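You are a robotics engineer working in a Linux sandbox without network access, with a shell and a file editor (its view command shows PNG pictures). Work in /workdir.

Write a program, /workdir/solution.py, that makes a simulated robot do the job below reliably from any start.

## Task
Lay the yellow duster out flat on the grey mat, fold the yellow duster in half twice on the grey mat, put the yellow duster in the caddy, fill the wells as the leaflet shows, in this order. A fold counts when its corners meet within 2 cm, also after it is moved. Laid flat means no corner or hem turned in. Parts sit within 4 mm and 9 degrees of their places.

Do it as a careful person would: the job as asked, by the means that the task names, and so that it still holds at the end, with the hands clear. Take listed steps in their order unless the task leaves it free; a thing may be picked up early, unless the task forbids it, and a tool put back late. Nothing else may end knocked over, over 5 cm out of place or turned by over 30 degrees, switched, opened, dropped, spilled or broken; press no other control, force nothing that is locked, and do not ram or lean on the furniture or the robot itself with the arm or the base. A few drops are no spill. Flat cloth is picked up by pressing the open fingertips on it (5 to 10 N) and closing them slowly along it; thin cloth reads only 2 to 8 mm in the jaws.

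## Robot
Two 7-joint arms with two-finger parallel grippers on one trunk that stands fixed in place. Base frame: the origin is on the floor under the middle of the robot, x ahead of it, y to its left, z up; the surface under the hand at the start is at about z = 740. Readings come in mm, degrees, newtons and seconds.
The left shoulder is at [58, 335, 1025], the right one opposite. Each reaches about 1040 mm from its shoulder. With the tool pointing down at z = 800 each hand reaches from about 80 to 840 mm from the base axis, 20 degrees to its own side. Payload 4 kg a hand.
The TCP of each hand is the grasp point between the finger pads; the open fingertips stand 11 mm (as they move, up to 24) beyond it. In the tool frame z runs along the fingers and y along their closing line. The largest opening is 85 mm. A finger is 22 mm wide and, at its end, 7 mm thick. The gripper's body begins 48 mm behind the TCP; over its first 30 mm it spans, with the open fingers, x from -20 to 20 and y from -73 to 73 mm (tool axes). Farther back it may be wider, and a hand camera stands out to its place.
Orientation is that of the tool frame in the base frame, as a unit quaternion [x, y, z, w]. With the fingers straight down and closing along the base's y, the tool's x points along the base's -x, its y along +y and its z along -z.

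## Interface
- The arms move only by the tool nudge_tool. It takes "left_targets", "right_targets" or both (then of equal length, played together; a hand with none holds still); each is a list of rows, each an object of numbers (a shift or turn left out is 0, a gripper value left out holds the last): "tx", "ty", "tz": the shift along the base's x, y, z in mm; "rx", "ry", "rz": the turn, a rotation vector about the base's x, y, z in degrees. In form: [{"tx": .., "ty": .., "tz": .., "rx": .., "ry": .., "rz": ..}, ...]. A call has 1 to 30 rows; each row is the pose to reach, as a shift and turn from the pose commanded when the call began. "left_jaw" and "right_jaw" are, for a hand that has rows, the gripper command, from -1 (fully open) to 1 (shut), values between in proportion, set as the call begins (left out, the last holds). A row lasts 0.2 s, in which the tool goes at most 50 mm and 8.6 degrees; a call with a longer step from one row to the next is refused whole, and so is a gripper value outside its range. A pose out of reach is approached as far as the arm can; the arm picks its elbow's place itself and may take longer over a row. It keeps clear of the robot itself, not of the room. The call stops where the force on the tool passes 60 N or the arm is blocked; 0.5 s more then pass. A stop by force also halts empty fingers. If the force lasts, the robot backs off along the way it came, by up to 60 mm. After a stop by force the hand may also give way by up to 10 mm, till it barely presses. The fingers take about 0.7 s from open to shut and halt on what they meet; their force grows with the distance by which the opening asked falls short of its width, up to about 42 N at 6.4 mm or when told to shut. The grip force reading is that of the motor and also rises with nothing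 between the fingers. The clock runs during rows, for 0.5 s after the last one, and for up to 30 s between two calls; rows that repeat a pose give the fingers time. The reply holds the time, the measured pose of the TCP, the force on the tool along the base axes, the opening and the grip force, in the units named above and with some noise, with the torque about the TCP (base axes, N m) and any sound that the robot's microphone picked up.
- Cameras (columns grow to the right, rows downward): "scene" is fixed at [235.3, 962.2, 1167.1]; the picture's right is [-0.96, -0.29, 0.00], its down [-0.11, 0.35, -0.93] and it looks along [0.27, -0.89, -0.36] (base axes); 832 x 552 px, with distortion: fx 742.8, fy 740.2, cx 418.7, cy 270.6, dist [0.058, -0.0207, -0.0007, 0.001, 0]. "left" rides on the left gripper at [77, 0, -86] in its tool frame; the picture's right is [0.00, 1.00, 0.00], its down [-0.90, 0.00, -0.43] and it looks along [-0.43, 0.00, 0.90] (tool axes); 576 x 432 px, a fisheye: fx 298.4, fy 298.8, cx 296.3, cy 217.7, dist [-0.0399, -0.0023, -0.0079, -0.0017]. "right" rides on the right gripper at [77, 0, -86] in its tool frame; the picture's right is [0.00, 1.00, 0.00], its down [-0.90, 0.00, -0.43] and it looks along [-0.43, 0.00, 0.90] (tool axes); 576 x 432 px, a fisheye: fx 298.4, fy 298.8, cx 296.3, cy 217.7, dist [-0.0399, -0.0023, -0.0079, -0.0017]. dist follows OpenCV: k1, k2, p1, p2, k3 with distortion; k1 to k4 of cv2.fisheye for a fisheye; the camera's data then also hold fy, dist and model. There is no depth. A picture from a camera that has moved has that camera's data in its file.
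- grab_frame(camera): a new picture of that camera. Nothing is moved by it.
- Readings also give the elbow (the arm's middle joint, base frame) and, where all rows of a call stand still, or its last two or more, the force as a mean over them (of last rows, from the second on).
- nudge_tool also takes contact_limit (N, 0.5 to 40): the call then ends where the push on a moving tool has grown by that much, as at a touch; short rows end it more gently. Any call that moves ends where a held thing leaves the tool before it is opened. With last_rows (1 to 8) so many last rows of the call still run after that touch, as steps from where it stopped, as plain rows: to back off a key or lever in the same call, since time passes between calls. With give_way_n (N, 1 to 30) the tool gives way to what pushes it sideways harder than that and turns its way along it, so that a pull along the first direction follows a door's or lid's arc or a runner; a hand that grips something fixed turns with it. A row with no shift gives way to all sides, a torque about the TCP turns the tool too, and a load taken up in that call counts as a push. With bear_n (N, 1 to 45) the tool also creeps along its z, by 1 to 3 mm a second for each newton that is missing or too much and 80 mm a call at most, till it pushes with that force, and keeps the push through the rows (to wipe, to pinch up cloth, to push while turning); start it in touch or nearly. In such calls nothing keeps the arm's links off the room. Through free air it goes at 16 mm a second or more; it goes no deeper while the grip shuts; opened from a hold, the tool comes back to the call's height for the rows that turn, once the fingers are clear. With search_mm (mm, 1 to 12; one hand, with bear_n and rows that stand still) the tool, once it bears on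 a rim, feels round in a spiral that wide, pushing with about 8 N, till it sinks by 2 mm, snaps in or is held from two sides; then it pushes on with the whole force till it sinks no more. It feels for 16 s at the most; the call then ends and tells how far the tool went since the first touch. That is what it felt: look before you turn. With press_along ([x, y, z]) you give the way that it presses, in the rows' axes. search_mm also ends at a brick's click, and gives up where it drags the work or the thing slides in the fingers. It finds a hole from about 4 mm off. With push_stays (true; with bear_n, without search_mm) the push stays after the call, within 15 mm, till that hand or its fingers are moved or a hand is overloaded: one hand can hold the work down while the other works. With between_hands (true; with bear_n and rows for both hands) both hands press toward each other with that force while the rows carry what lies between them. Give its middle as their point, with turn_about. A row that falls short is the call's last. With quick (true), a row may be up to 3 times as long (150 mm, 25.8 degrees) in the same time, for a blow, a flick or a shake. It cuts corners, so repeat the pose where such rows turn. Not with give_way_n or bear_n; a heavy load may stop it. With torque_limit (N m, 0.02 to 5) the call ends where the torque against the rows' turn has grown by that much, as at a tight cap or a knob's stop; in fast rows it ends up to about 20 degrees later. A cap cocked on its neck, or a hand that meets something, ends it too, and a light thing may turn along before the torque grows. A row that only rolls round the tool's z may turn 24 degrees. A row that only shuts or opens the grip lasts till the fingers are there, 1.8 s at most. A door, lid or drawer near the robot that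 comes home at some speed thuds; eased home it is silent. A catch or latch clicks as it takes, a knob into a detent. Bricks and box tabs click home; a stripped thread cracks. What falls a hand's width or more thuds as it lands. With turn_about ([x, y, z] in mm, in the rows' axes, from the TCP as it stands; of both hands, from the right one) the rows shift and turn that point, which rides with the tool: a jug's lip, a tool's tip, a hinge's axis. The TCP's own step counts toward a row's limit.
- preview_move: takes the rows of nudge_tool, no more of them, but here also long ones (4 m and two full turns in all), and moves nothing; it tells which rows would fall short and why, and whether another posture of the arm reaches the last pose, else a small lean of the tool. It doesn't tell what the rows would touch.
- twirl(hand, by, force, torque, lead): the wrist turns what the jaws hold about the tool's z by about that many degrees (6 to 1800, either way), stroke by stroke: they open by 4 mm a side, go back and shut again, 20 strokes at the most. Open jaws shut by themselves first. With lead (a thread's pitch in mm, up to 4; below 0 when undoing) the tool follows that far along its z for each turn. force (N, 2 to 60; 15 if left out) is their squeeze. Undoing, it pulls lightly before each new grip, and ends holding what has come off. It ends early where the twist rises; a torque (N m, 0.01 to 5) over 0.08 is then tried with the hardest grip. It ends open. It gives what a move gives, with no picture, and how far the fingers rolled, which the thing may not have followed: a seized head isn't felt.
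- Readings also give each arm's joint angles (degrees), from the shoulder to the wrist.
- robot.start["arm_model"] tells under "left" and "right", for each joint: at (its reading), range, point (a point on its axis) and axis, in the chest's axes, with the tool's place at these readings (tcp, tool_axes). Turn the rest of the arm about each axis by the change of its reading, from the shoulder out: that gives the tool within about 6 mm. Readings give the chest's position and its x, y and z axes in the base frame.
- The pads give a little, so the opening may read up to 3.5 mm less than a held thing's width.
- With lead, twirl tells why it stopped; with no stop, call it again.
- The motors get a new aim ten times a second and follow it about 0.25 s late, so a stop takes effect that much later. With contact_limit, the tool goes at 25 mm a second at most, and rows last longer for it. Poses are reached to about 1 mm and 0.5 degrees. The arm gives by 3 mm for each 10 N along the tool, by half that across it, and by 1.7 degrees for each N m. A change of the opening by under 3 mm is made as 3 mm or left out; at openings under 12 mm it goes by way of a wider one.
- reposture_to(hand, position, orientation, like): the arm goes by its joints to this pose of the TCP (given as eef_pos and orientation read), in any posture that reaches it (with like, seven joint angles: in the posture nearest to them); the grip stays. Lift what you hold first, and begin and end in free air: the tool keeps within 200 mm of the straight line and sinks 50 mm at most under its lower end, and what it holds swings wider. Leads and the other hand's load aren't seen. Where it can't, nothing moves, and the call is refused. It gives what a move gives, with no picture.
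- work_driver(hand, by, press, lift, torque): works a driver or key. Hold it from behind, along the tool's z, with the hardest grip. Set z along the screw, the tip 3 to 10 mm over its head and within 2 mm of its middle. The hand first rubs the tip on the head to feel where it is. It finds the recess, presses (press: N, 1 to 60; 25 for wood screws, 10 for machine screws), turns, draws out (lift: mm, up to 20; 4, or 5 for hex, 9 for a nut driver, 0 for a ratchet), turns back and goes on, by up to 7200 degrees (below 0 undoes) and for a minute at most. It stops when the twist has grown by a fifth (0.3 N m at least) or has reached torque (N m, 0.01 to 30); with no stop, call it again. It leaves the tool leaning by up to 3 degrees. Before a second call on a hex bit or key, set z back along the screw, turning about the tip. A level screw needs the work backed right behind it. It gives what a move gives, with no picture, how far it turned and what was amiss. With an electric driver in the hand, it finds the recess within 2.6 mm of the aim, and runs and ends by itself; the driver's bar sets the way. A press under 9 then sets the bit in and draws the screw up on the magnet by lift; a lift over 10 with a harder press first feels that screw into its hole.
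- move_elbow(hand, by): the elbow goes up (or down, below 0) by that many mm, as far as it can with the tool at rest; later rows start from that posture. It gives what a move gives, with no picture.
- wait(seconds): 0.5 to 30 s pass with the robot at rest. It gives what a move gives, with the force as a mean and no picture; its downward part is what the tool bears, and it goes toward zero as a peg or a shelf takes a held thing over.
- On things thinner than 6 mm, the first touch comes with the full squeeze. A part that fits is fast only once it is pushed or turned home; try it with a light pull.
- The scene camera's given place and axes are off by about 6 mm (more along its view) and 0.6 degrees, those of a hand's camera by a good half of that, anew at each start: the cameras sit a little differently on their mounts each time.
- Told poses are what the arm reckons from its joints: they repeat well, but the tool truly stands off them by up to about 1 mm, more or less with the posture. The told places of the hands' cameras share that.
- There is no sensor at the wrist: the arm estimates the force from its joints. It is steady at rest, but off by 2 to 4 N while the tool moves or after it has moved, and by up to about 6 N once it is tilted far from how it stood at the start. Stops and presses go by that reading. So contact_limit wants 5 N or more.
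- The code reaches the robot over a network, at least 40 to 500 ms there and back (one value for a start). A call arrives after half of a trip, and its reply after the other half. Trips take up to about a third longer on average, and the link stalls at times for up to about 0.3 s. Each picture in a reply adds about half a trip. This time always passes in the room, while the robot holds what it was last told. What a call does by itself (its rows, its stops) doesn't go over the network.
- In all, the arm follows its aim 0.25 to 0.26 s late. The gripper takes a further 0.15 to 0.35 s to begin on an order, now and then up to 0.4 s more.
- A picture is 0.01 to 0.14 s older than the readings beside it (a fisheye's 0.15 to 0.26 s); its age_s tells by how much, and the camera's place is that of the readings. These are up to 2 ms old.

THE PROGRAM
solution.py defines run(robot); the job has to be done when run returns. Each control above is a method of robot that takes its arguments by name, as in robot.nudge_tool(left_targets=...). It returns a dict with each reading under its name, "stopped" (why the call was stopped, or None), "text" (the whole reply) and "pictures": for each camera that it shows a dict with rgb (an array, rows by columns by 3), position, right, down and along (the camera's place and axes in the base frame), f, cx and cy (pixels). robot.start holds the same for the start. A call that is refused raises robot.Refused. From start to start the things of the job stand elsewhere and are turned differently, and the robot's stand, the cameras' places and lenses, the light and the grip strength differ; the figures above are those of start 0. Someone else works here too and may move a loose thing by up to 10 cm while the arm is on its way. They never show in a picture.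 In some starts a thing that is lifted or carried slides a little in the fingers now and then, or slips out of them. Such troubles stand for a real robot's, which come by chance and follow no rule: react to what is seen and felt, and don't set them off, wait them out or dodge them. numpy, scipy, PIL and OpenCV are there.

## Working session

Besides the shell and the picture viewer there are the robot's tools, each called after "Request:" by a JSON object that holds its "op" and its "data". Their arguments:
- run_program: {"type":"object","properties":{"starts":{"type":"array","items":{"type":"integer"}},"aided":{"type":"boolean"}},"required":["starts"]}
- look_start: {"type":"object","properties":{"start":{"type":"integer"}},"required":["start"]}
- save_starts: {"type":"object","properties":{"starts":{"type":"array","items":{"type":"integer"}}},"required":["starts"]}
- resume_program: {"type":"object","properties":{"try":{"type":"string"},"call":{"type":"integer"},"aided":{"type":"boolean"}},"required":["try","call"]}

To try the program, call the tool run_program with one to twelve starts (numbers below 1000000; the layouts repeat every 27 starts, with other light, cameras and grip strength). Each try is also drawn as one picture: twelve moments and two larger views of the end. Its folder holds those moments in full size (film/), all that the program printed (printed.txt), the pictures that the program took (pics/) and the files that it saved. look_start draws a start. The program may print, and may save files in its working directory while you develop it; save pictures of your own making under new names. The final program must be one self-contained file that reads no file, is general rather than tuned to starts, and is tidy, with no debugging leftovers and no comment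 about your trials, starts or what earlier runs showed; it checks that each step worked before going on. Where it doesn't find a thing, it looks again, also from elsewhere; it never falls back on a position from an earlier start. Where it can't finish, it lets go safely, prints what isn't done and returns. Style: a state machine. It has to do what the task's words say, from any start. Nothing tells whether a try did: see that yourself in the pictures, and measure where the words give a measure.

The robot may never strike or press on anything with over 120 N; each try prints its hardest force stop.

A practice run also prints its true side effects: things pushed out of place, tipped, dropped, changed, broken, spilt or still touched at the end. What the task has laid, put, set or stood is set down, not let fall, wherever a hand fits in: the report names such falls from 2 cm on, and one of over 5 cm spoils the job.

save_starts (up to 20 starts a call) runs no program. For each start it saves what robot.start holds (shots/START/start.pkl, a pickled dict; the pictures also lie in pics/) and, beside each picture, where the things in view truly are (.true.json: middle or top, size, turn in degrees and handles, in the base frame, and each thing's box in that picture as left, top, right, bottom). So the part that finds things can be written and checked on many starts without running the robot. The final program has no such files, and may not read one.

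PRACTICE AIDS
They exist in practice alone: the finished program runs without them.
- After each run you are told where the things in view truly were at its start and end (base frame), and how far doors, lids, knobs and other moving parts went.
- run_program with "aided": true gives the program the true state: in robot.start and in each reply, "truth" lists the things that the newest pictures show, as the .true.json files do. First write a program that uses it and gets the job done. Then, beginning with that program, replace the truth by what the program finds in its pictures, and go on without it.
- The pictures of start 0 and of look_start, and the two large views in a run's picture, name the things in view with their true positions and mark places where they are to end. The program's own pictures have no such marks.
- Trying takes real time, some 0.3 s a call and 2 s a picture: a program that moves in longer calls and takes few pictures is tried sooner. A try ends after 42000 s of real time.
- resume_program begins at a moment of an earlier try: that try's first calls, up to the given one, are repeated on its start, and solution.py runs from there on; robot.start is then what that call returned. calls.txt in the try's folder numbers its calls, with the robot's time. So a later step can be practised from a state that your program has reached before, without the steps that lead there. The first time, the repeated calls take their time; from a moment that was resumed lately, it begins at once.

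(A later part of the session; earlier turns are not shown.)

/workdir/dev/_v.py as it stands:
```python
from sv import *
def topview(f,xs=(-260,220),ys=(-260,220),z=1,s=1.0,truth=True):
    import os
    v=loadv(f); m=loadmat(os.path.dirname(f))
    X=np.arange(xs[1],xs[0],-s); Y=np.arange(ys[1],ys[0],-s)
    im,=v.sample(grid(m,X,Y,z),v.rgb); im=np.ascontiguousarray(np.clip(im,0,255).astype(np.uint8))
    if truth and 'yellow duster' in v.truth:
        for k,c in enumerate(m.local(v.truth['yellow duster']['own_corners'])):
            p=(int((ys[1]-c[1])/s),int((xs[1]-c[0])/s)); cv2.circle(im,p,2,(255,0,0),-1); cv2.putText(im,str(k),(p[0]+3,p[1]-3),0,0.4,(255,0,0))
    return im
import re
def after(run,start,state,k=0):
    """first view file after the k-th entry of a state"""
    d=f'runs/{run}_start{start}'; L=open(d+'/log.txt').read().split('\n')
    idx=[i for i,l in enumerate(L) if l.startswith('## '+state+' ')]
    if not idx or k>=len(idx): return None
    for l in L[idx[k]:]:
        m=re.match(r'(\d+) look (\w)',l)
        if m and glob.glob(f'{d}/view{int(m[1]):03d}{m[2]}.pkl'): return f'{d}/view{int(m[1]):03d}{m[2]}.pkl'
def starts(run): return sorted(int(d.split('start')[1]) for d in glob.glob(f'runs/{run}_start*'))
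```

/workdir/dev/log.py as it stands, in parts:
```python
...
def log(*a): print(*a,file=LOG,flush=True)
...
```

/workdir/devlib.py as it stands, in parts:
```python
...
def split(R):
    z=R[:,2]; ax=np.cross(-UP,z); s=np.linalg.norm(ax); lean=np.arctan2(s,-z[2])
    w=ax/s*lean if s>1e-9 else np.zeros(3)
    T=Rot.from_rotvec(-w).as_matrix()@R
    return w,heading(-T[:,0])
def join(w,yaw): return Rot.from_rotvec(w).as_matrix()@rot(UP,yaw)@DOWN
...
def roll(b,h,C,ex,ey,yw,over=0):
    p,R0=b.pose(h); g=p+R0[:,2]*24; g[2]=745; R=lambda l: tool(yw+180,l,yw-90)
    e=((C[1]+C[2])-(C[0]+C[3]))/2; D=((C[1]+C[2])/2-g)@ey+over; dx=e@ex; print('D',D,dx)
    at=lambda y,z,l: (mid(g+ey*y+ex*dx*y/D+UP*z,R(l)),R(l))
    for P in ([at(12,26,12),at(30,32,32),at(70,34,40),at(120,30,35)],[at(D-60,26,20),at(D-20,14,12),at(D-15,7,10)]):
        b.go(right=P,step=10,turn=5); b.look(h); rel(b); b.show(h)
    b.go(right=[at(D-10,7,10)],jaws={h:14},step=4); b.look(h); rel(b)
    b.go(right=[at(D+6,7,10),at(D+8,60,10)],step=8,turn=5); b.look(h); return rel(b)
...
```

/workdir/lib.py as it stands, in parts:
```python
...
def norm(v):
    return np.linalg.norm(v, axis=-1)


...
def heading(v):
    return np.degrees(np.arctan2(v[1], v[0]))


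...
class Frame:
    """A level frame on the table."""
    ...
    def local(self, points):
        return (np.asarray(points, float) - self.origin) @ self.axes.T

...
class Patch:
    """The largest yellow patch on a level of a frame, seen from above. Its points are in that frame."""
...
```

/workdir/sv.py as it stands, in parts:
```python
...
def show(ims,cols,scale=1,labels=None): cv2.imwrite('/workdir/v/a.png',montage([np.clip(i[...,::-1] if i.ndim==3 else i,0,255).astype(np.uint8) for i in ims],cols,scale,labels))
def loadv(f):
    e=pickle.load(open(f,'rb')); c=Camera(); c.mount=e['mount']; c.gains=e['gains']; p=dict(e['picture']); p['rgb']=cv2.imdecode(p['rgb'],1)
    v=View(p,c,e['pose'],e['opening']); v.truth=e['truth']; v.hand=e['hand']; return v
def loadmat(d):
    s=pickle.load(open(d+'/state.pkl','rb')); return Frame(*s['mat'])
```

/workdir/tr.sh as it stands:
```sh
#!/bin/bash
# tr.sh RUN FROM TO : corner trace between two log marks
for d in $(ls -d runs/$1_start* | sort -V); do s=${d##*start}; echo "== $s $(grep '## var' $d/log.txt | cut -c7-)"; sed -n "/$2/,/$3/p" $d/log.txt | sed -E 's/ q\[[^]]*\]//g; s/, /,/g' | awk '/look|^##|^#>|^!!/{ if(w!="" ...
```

View /workdir/v/a.png

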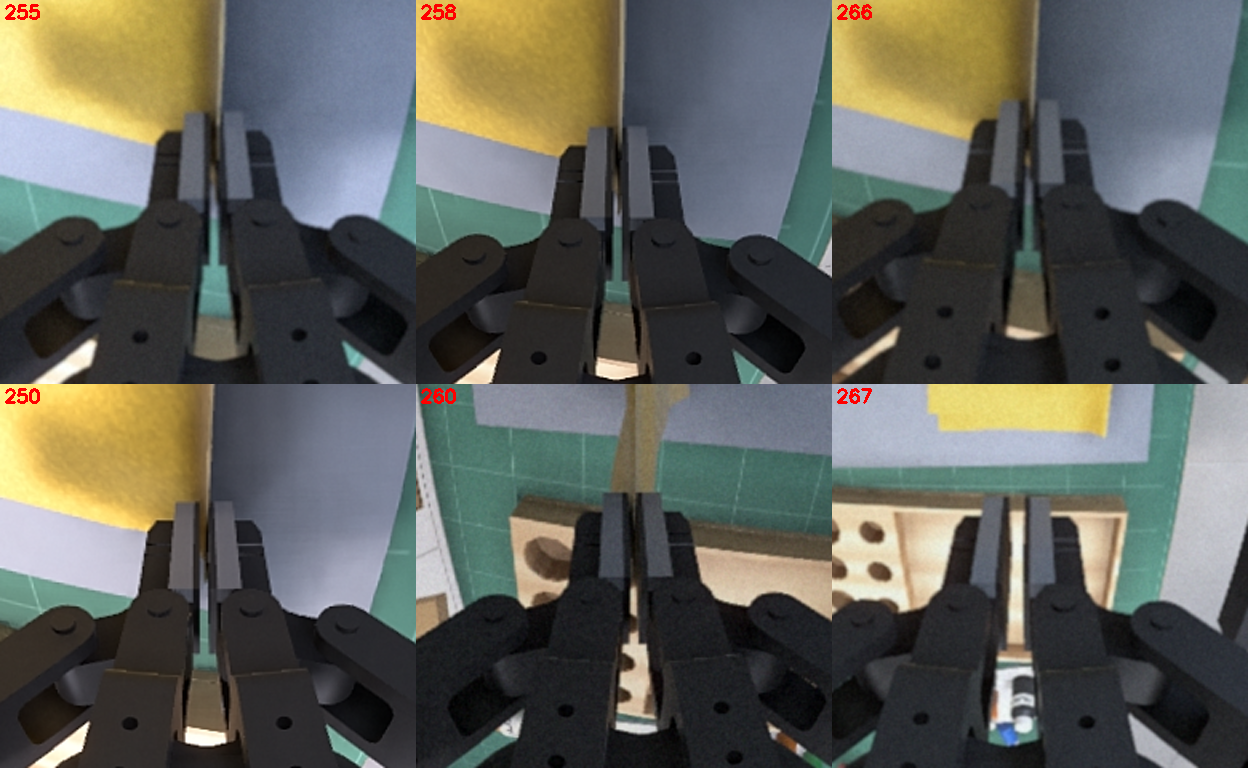

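```bash
cd /workdir && ls runs/082_start255/pics/*.png | xargs -n1 basename | tr '\n' ' '; grep -n " look " runs/082_start255/log.txt | cut -d' ' -f1-3 | tr '\n' ';'; ls runs/082_start255; tail -3 runs/082_start255/calls.txt | cut -c1-200; cat dev/h_cloth_scoop.py.txt | sed -n '/def fold_twice/,$p' | head -90
```

```text
000_left.png 000_right.png 000_scene.png 005_right.png 008_right.png 012_left.png 015_left.png 019_right.png 028_right.png 030_right.png 034_left.png 047_right.png 065_left.png 067_left.png 070_left.png 079_left.png 082_left.png 084_left.png 094_left.png 096_left.png 098_left.png 117_left.png 122_left.png 125_left.png 130_left.png 132_left.png 135_left.png 153_left.png 6:3 look right;8:5 look right;11:8 look left;13:10 look left;17:13 look right;26:20 look right;28:22 look right;33:25 look left;43:35 look right;58:49 look left;60:51 look left;62:53 look left;73:61 look left;75:63 look left;77:65 look left;88:73 look left;90:75 look left;92:77 look left;110:93 look left;116:98 look left;118:100 look left;124:105 look left;126:107 look left;128:109 look left;147:125 look left;calls.txt
film
film.png
log.txt
pics
printed.txt
solution.py
state.pkl
view000l.pkl
view000r.pkl
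view003r.pkl
view005r.pkl
view008l.pkl
view010l.pkl
view013r.pkl
view020r.pkl
view022r.pkl
view025l.pkl
view035r.pkl
view049l.pkl
view051l.pkl
view053l.pkl
view061l.pkl
view063l.pkl
view065l.pkl
view073l.pkl
view075l.pkl
view077l.pkl
view105l.pkl
view107l.pkl
view109l.pkl
124 227.1 s nudge_tool
125 227.1 s grab_frame
126 228.3 s nudge_tool
    def fold_twice(self):
        """Scoop up the strip's right end and turn it over onto the left end."""
        rig, mat = self.rig, self.mat
        end = self.duster.extent(90, -170, -60)
        xs, yaws, openings = {LEFT: -168, RIGHT: -57}, {LEFT: 0, RIGHT: 180}, {LEFT: 56, RIGHT: 44}
        edges = {hand: mat.at(xs[hand], -MAT_HALF, -4) for hand in HANDS}
        out = {RIGHT: 0, LEFT: rig.roomy(LEFT, range(0, 36, 3), lambda lean: [
            pad_at(edges[LEFT] - mat.ey * 14 + UP * 30, mat.tool(0, lean, 8), 56, -mat.ey)], 0)}

        def tool(hand, lean):
            return mat.tool(yaws[hand], out[hand], lean)

        def leaning_in(hand, share):
            return tool(hand, share * (8 if hand == LEFT else 10))

        hover = {hand: pad_at(edges[hand] - mat.ey * 14 + UP * 30, leaning_in(hand, 1), openings[hand], -mat.ey) for hand in HANDS}
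        rig.fly({LEFT: hover[LEFT]}, {LEFT: openings[LEFT]})
        rig.fly({RIGHT: (hover[RIGHT][0] + mat.at(70, -70) - mat.origin, hover[RIGHT][1])}, {RIGHT: openings[RIGHT]})
        rig.go({RIGHT: hover[RIGHT]}, step=20)
        rig.scoop(edges, mat.ey, leaning_in, openings)

        back = {hand: rig.roomy(hand, (20, 15, 10, 5, 0), lambda lean: [tips_at(mat.at(xs[hand], end + 12, 22), tool(hand, -lean))])
                for hand in HANDS}

        def path(*steps):
            return {hand: [tips_at(mat.at(xs[hand], y, z), tool(hand, -share * back[hand])) for y, z, share in steps] for hand in HANDS}

        rig.carry(path((-140, 55, 0), (-90, 90, 0.25), (-30, 100, 0.5), (20, 80, 0.5), (end - 65, 40, 0.75), (end - 48, 14, 1)), step=12)
        strip, bands = self.duster, {LEFT: (-176, -160), RIGHT: (-64, -48)}
        ys = dict.fromkeys(HANDS, end - 48)
        for round_ in range(3):
            seen = {hand: Patch([rig.look(hand)], mat, (-260, 40), (-130, 200), 5) for hand in HANDS}
            short = {hand: 2 * (seen[hand].span(90, *bands[hand]) + FOLD_LOSS) - strip.span(90, *bands[hand]) for hand in HANDS}
            if round_ == 0:
                aside = (seen[RIGHT].extent(0, end - 22, end - 12) - strip.extent(0, -170, -160)
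                         - seen[LEFT].extent(180, end - 22, end - 12) + strip.extent(180, -170, -160)) / 2
                xs = {hand: xs[hand] + aside for hand in HANDS}
            print("short", {hand: round(short[hand], 1) for hand in HANDS}, round(aside, 1))
            if max(short.values()) < 3:
                break
            ys = {hand: ys[hand] + 0.85 * max(short[hand], 0) for hand in HANDS}
            for z in (20, 11):
                rig.carry({hand: path((ys[hand] - (z - 11) / 2, z, 1))[hand] for hand in HANDS}, step=6)
        self.peek()
        rig.move({hand: path((ys[hand] + 10, 12, 1))[hand] for hand in HANDS}, dict.fromkeys(HANDS, 24), step=4)
        rig.go({hand: path((ys[hand] + 30, 20, 1), (ys[hand] + 38, 100, 0.5))[hand] for hand in HANDS}, step=12, swing=5)
        return self.check_packet

    def check_packet(self):
        self.duster = self.see_mat_top(-90, 50)
        return self.stow

    def stow(self):
        """Scoop up the packet at its four corners and draw it down into the caddy's bay."""
        rig, mat, bay = self.rig, self.mat, self.bay
        y = self.duster.extent(90, -172, -150) - 26
        edges = {LEFT: mat.at(-MAT_HALF, y, -4)}

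        def leaning_in(_, share):
            return mat.tool(90, 10 * share, -2)

        rig.fly({LEFT: pad_at(edges[LEFT] - mat.ex * 14 + UP * 40, leaning_in(LEFT, 1), 44, -mat.ex)}, {LEFT: 44})
        rig.scoop(edges, mat.ex, leaning_in, {LEFT: 44}, 22)
        self.peek()
        rig.carry({LEFT: [tips_at(mat.at(x, y, z), mat.tool(90)) for x, z in ((-145, 60), (-100, 130), (-90, 190))]}, step=12)

        def path(*steps):
            return {LEFT: [tips_at(bay.at(x, 32, z), bay.tool(90, lean)) for x, z, lean in steps]}

        rig.carry(path((75, 190, 0), (75, 130, 0)), step=20)
        rig.carry(path((50, 105, 0), (0, 65, 5), (-45, 25, 8), (-55, 12, 8)), step=12)
        self.peek()
        rig.move(path((-63, 12, 8)), {LEFT: 18}, step=4)
        rig.go(path((-74, 20, 5), (-74, 120, 5)), step=12)
        return self.check_stowed

    def check_stowed(self):
        self.rig.look_at(LEFT, self.bay.origin, 90, 300)
        return None
```

```bash
cd /workdir && cat >> dev/_v.py <<'E'
def pic(run,start,state,k=0,j=0):
    """the j-th picture after the k-th entry of a state"""
    d=f'runs/{run}_start{start}'; L=open(d+'/log.txt').read().split('\n')
    idx=[i for i,l in enumerate(L) if l.startswith('## '+state+' ')]
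    fs=sorted(glob.glob(d+'/pics/*t.png')); total=sum(bool(re.match(r'\d+ look',l)) for l in L)
    n=sum(bool(re.match(r'\d+ look',l)) for l in L[:idx[k]])+j
    return cv2.imread(fs[len(fs)-total+n])[...,::-1]
E
python - <<E
from dev._v import *
ss=(255,258,266,250,260,267)
show([pic('082',s,'fold_twice')[150:390,170:430] for s in ss],3,1.6,ss)
E
```

```text
(no output)
```

View /workdir/v/a.png

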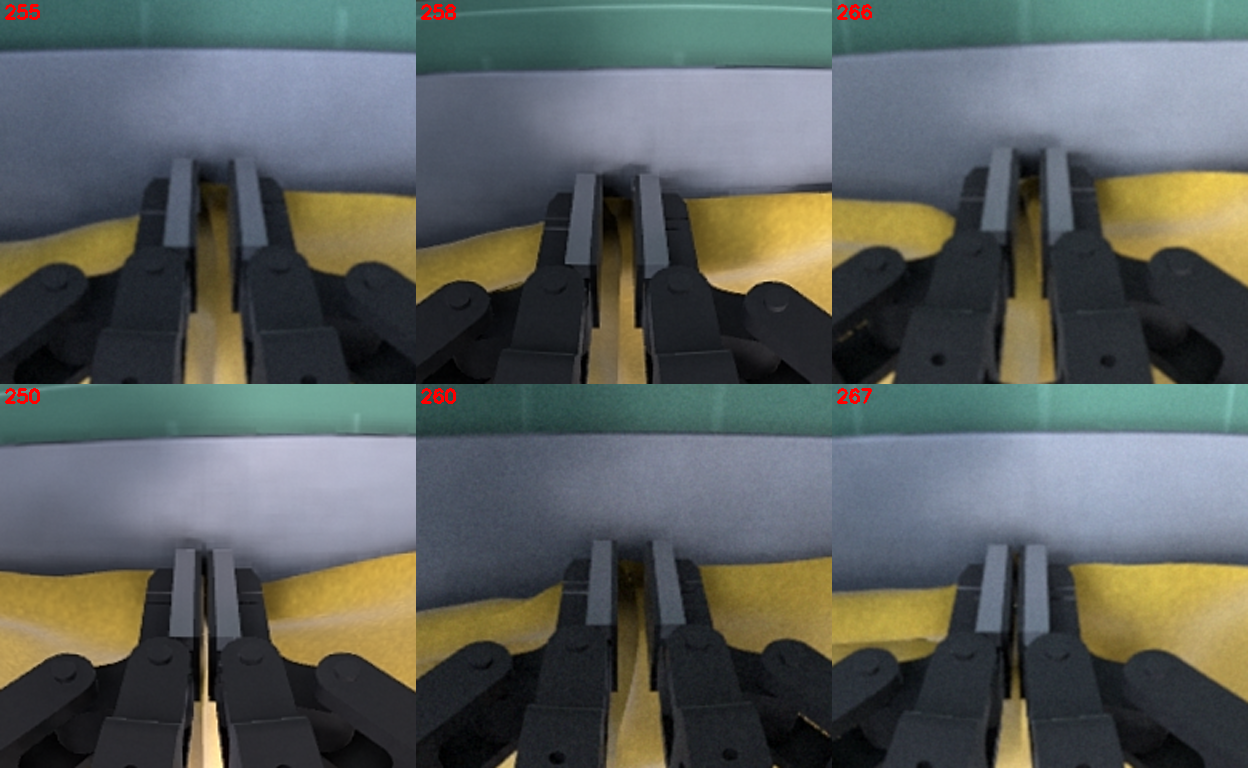

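```bash
cd /workdir && grep -ho '"bear_n": *[0-9a-zA-Z_.]*\|bear_n=[0-9a-zA-Z_.]*' runs/*/solution.py | sort | uniq -c; for d in runs/081_start* runs/082_start*; do echo "== $d $(grep '## var' $d/log.txt) $(grep '#> grips' $d/log.txt) $(grep '## fold_twice' $d/log.txt | cut -d' ' -f4- | sed 's/, /,/g; s/top.*//')"; sed -n '/## fold_twice/,/## check_packet/p' $d/log.txt | grep -o ' l p[^w]*w[0-9.]* g[0-9]*' | sed -E 's/.*w/w/' | awk '{split($1,a,"w"); if(a[2]<12) printf "%s/%s ", a[2], $2}' | cut -c1-100; echo; done; grep -n "def fold_twice" -A14 runs/081_start223/solution.py | cut -c1-170
```

```text
     95 "bear_n": 7
      5 bear_n=5
      4 bear_n=6
      9 bear_n=7
      1 bear_n=9
      3 bear_n=F
== runs/081_start217 ## var 3 9 3  [[6,-167,1],[0,127,3],[0,152,1],[5,-145,1]] 
11.2/g2 8.0/g22 7.6/g22 7.6/g22 2.0/g9 2.0/g9 2.0/g9 2.0/g9 

== runs/081_start219 ## var -3 9 3  [[6,-164,1],[5,136,4],[3,145,1],[3,-148,1]] 
7.9/g19 7.9/g18 7.6/g18 2.0/g6 2.0/g7 2.0/g6 2.0/g7 2.3/g20 3.6/g20 

== runs/081_start223 ## var 3 5 5  [[9,-152,1],[7,148,5],[6,147,1],[3,-148,1]] 
11.2/g1 6.8/g24 6.8/g23 1.6/g39 1.6/g39 1.6/g38 1.6/g39 1.6/g38 

== runs/081_start228 ## var 3 9 3  [[4,-157,1],[6,143,5],[3,150,2],[1,-144,1]] 
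1.7/g35 1.7/g35 1.7/g35 1.7/g34 1.7/g35 1.7/g35 1.7/g35 

== runs/081_start231 ## var -3 9 3  [[7,-153,2],[7,146,2],[-5,156,1],[1,-145,1]] 
7.6/g24 7.3/g24 2.0/g10 5.6/g0 1.7/g26 1.7/g25 1.7/g25 1.7/g26 1.7/g26 1.7/g26 

== runs/081_start233 ## var -3 5 5  [[7,-153,2],[6,148,4],[2,151,1],[-1,-144,1]] 
8.0/g21 7.6/g21 5.2/g12 5.6/g1 1.5/g34 1.3/g34 1.3/g34 1.3/g34 1.3/g34 

== runs/081_start239 ## var -3 5 5  [[7,-162,1],[6,139,2],[1,147,1],[3,-145,1]] 
8.1/g22 7.6/g21 1.6/g8 1.6/g8 1.6/g7 1.6/g8 1.6/g8 

== runs/081_start240 ## var 3 5 5  [[2,-164,1],[8,137,3],[2,145,1],[-10,-155,1]] 
8.0/g18 8.0/g18 5.3/g11 1.5/g24 1.5/g24 1.5/g25 1.5/g24 1.5/g25 1.9/g25 

== runs/082_start244 ## var 1 0 -3 2 #> grips [-140.    4.    3.] [12.  0.  1.] [[8,-157,1],[9,143,3],[4,147,1],[4,-147,1]] 
11.6/g2 7.6/g24 7.6/g23 7.2/g22 2.0/g3 2.0/g3 2.0/g3 2.8/g7 

== runs/082_start246 ## var 0 0 -3 8 #> grips [-144.   11.    3.] [8. 8. 1.] [[2,-148,2],[1,152,4],[-1,157,1],[-3,-143,1]] 
0.0/g32 0.0/g32 0.0/g32 

== runs/082_start250 ## var 1 18 2 2 #> grips [-142.    2.    3.] [ 6. -0.  1.] [[6,-157,2],[8,144,3],[2,146,1],[1,-151,1]] 
8.4/g19 7.9/g20 5.5/g11 1.7/g30 1.7/g30 1.7/g30 1.7/g30 

== runs/082_start255 ## var 1 0 -3 8 #> grips [-142.   -5.    3.] [10. -4.  1.] [[5,-165,1],[9,136,4],[3,142,1],[2,-150,1]] 
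8.3/g20 8.3/g19 8.0/g19 0.0/g34 

== runs/082_start258 ## var 0 0 -3 2 #> grips [-142.    6.    3.] [10.  2.  1.] [[8,-151,2],[6,149,3],[5,148,1],[-1,-147,1]] 
8.7/g17 8.5/g16 8.5/g16 0.0/g12 

== runs/082_start260 ## var 0 18 2 8 #> grips [-142.    7.    3.] [4. 6. 1.] [[5,-153,1],[2,148,4],[-2,152,1],[-7,-145,1]] 
7.6/g23 7.6/g22 7.6/g22 2.0/g8 2.0/g9 2.0/g8 2.0/g9 

== runs/082_start266 ## var 0 18 2 2 #> grips [-144.    5.    3.] [ 4. -0.  1.] [[4,-154,1],[6,146,3],[5,147,1],[-2,-143,1]] 
8.7/g14 8.4/g14 5.1/g5 6.1/g4 6.1/g4 0.0/g20 

== runs/082_start267 ## var 1 18 2 8 #> grips [-142.   -2.    3.] [ 4. -2.  1.] [[-11,-168,1],[6,134,5],[1,145,1],[-12,-155,1]] 
7.6/g25 4.5/g14 1.7/g33 1.7/g32 1.7/g32 1.7/g33 1.7/g33 1.7/g33 2.0/g33 

934:    def fold_twice(self):
935-        """Fold by the middles of the spine and the hems. There the lower hem stands out, and is pinched."""
936-        patch = self.duster
937-        right, left = patch.corners(0)[:2]
938-        hem = Frame((left + right) / 2, heading(left - right) - 90)
939-        x, y, _ = hem.local(patch.edge).T
940-        x = x[np.abs(y) < 25]
941-        self.note("hem", np.median(x[x > -75]).round(), np.median(x[x < -75]).round())
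942-        grips = {LEFT: hem.at(np.median(x[x < -75]) + SPINE_INSET, SHIFT, 3), RIGHT: hem.at(np.median(x[x > -75]) - HEM_INSET, SHIFT, 1)}
943-        tools = {LEFT: self.mat.tool(0), RIGHT: self.mat.tool(180, -HEM_LEAN)}
944-        self.double(grips, tools, np.array([0, 1.0, 0]), np.clip(-self.mat.origin[1] - 100, -120, 10))
945-        return self.check_packet
946-
947-    def check_packet(self):
948-        self.duster = self.see_mat_top(-75, 30)
```

```bash
cd /workdir && python - <<E
from dev._v import *
for run in ('082','081'):
  for s in starts(run):
    d=f'runs/{run}_start{s}'; L=open(d+'/log.txt').read().split('\n')
    i=[k for k,l in enumerate(L) if l.startswith('## fold_once')][0]
    j=max(k for k in range(i) if L[k].startswith('## check_flat'))
    vs=[loadv(f"{d}/view{int(l.split()[0]):03d}l.pkl") for l in L[j:i] if ' look ' in l]
    m=loadmat(d); p=Patch(vs,m,(-300,300),(-300,300)); c=m.local(vs[0].truth['yellow duster']['own_corners'])
    out=[]
    for a,b in zip(c,np.roll(c,-1,0)):
        x,y,_=Frame(a,heading(b-a)).local(p.edge).T; n=norm(b-a)
        out.append('%3d:'%n+' '.join('%2d'%-np.median(y[(abs(x-t*n)<6)&(y<30)]) if ((abs(x-t*n)<6)&(y<30)).any() else ' ?' for t in np.arange(1,8)/8))
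    print(s,' | '.join(out))
E
bash tr.sh 081 "## fold_twice" "## stow" | cut -c1-100 | grep -v "^    w" | head -60
```

```text
244 300:-9 -14 -14 -10 -10 -10 -4 | 302:-4 -4  0  3  3  0 -1 | 301:-2 -2  2  6  5  1  0 | 303:-7 -9 -8 -5 -6 -6 -5
246 299:-6 -11 -11 -9 -8 -7 -3 | 300:-4 -4 -2  2  1 -1 -2 | 302:-2 -2  1  6  5  1  0 | 302:-5 -8 -7 -4 -4 -5 -4
250 301:-5 -10 -10 -7 -8 -7 -2 | 301:-4 -4 -1  1  1  0 -2 | 302:-3 -3  1  5  4  0  0 | 302:-6 -9 -8 -6 -5 -6 -5
255 300:-6 -11 -11 -8 -8 -8 -3 | 300:-5 -4 -1  0  2  0 -1 | 300:-2 -2  2  5  4  0  0 | 302:-6 -9 -8 -6 -7 -8 -6
258 300:-8 -13 -13 -10 -10 -9 -4 | 302:-4 -3  0  2  1 -1 -2 | 301:-2 -1  3  7  6  2  2 | 301:-5 -7 -6 -4 -4 -5 -4
260 300:-6 -11 -12 -9 -9 -8 -3 | 301:-3 -3  0  2  2 -1 -2 | 299:-2 -2  2  7  6  3  1 | 301:-5 -8 -6 -4 -4 -5 -4
266 300:-8 -14 -13 -11 -10 -10 -4 | 301:-5 -5 -1  1  1 -2 -3 | 300:-1 -1  3  8  7  3  2 | 302:-4 -6 -5 -4 -3 -5 -3
267 301:-6 -11 -11 -9 -9 -8 -3 | 302:-5 -5 -1  2  1  0 -1 | 302:-3 -2  2  6  4  0  0 | 303:-7 -9 -8 -5 -5 -6 -5
217 300:-6 -11 -10 -8 -8 -6 -1 | 299:-5 -5 -1  1  1  0 -2 | 301:-3 -3  1  5  3  0  0 | 303:-6 -9 -8 -5 -5 -6 -4
219 299:-7 -11 -11 -8 -8 -6 -1 | 299:-4 -4 -1  0  0 -2 -3 | 301:-3 -3  1  5  4  1  0 | 303:-4 -8 -7 -4 -4 -4 -4
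223 302:-7 -12 -12 -9 -9 -9 -4 | 301:-5 -5 -2  1  1 -1 -4 | 302:-1  0  3  7  6  2  1 | 303:-5 -8 -7 -5 -5 -6 -5
228 300:-6 -11 -11 -8 -8 -7 -1 | 300:-6 -6 -1  0  1 -1 -3 | 301:-2 -1  2  6  5  1  0 | 303:-5 -8 -8 -4 -5 -5 -4
231 301:-6 -12 -12 -9 -9 -8 -4 | 302:-4 -4  0  2  2 -1 -1 | 300:-2 -2  2  6  5  1  1 | 302:-6 -9 -7 -5 -5 -6 -5
233 300:-6 -11 -11 -9 -9 -8 -3 | 301:-3 -3  0  2  2  0 -1 | 299:-1 -1  3  7  6  3  0 | 301:-5 -7 -7 -4 -5 -6 -5
239 301:-6 -12 -11 -9 -9 -8 -2 | 301:-5 -6 -1  1  2  0 -1 | 300:-3 -2  1  5  3  0  0 | 303:-6 -8 -8 -5 -5 -6 -5
240 301:-6 -11 -11 -9 -8 -8 -2 | 302:-7 -6 -3  0  0 -2 -3 | 301:-3 -2  2  7  5  2  1 | 302:-5 -7 -5 -3 -4 -4 -2
== 217  3 9 3
 [[6,-167,1],[0,127,3],[0,152,1],[5,-145,1]] top 20
#> hem 6.0 -140.0
 [[9,-146,4],[16,106,1],[-2,146,1],[0,-149,3]] top 31
#> pulls [2.6 3.9]
 [[2,-159,17],[7,-135,21],[-77,-58,1],[-92,-169,10]] top 165
 [[3,-100,5],[7,-96,1],[-76,-59,1],[-149,-136,1]] top 43
 [[1,-99,6],[8,-94,1],[-76,-59,1],[-149,-137,1]] top 44
 [[1,-99,6],[8,-94,1],[-76,-59,1],[-149,-137,1]] top 44
== 219  -3 9 3
 [[6,-164,1],[5,136,4],[3,145,1],[3,-148,1]] top 15
#> hem 4.0 -145.0
 [[6,-143,1],[9,115,1],[-5,146,2],[9,-134,1]] top 34
#> pulls [0.9 1.8 4.7]
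 [[-5,-101,16],[10,-104,22],[-38,-23,1],[-84,-114,3]] top 163
 [[-6,-55,4],[16,-44,2],[-38,-24,1],[-96,-103,1]] top 31
 [[-5,-52,4],[16,-41,1],[-38,-24,1],[-96,-102,1]] top 30
 [[-5,-52,4],[16,-41,1],[-38,-24,1],[-96,-102,1]] top 30
== 223  3 5 5
 [[9,-152,1],[7,148,5],[6,147,1],[3,-148,1]] top 13
#> hem 2.0 -147.0
 [[6,-132,1],[15,125,3],[1,147,4],[-4,-141,1]] top 38
#> pulls [0. 2.]
 [[-12,-108,16],[-1,-109,19],[-86,-9,2],[-62,-101,1]] top 165
 [[-20,-58,1],[-1,-49,1],[-85,-9,1],[-83,-87,1]] top 40
 [[-19,-54,1],[0,-47,1],[-85,-9,0],[-84,-85,1]] top 41
 [[-19,-54,1],[0,-47,1],[-85,-9,0],[-84,-85,1]] top 41
== 228  3 9 3
 [[4,-157,1],[6,143,5],[3,150,2],[1,-144,1]] top 14
#> hem 5.0 -143.0
 [[3,-139,2],[22,111,3],[18,129,1],[4,-129,1]] top 31
#> pulls [0.8 2.6]
 [[-6,-154,22],[17,-101,28],[24,-103,16],[-1,-151,22]] top 165
 [[-11,-85,2],[11,-43,1],[17,-77,3],[-11,-84,1]] top 43
 [[-14,-82,2],[11,-43,1],[15,-77,4],[-15,-81,1]] top 34
 [[-14,-82,2],[11,-43,1],[15,-77,4],[-15,-81,1]] top 34
== 231  -3 9 3
 [[7,-153,2],[7,146,2],[-5,156,1],[1,-145,1]] top 15
#> hem 2.0 -147.0
 [[1,-138,4],[12,125,2],[-8,154,1],[-3,-137,2]] top 38
#> pulls [0.1 0.5 2. ]
 [[3,-99,16],[6,-86,18],[-78,13,5],[-79,-98,9]] top 162
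 [[-2,-35,7],[10,-32,1],[-78,13,0],[-134,-70,1]] top 44
 [[0,-36,6],[10,-32,1],[-78,13,1],[-134,-70,1]] top 43
 [[0,-36,6],[10,-32,1],[-78,13,1],[-134,-70,1]] top 43
== 233  -3 5 5
 [[7,-153,2],[6,148,4],[2,151,1],[-1,-144,1]] top 13
#> hem 3.0 -146.0
 [[3,-136,1],[13,126,1],[-2,151,1],[-13,-143,2]] top 48
#> pulls [2.9 4.7]
 [[-4,-44,13],[13,-31,18],[-32,46,1],[-56,-86,3]] top 161
 [[0,3,7],[11,9,1],[-31,44,1],[-77,-19,1]] top 36
 [[2,11,7],[17,20,1],[-31,44,1],[-76,-17,1]] top 35
 [[2,11,7],[17,20,1],[-31,44,1],[-76,-17,1]] top 35
== 239  -3 5 5
 [[7,-162,1],[6,139,2],[1,147,1],[3,-145,1]] top 15
#> hem 4.0 -144.0
 [[7,-141,1],[13,119,2],[-5,148,1],[7,-135,1]] top 33
#> pulls [0.5 1.9 4.8]
 [[-5,-151,16],[7,-142,19],[-80,-64,1],[-92,-155,1]] top 165
```

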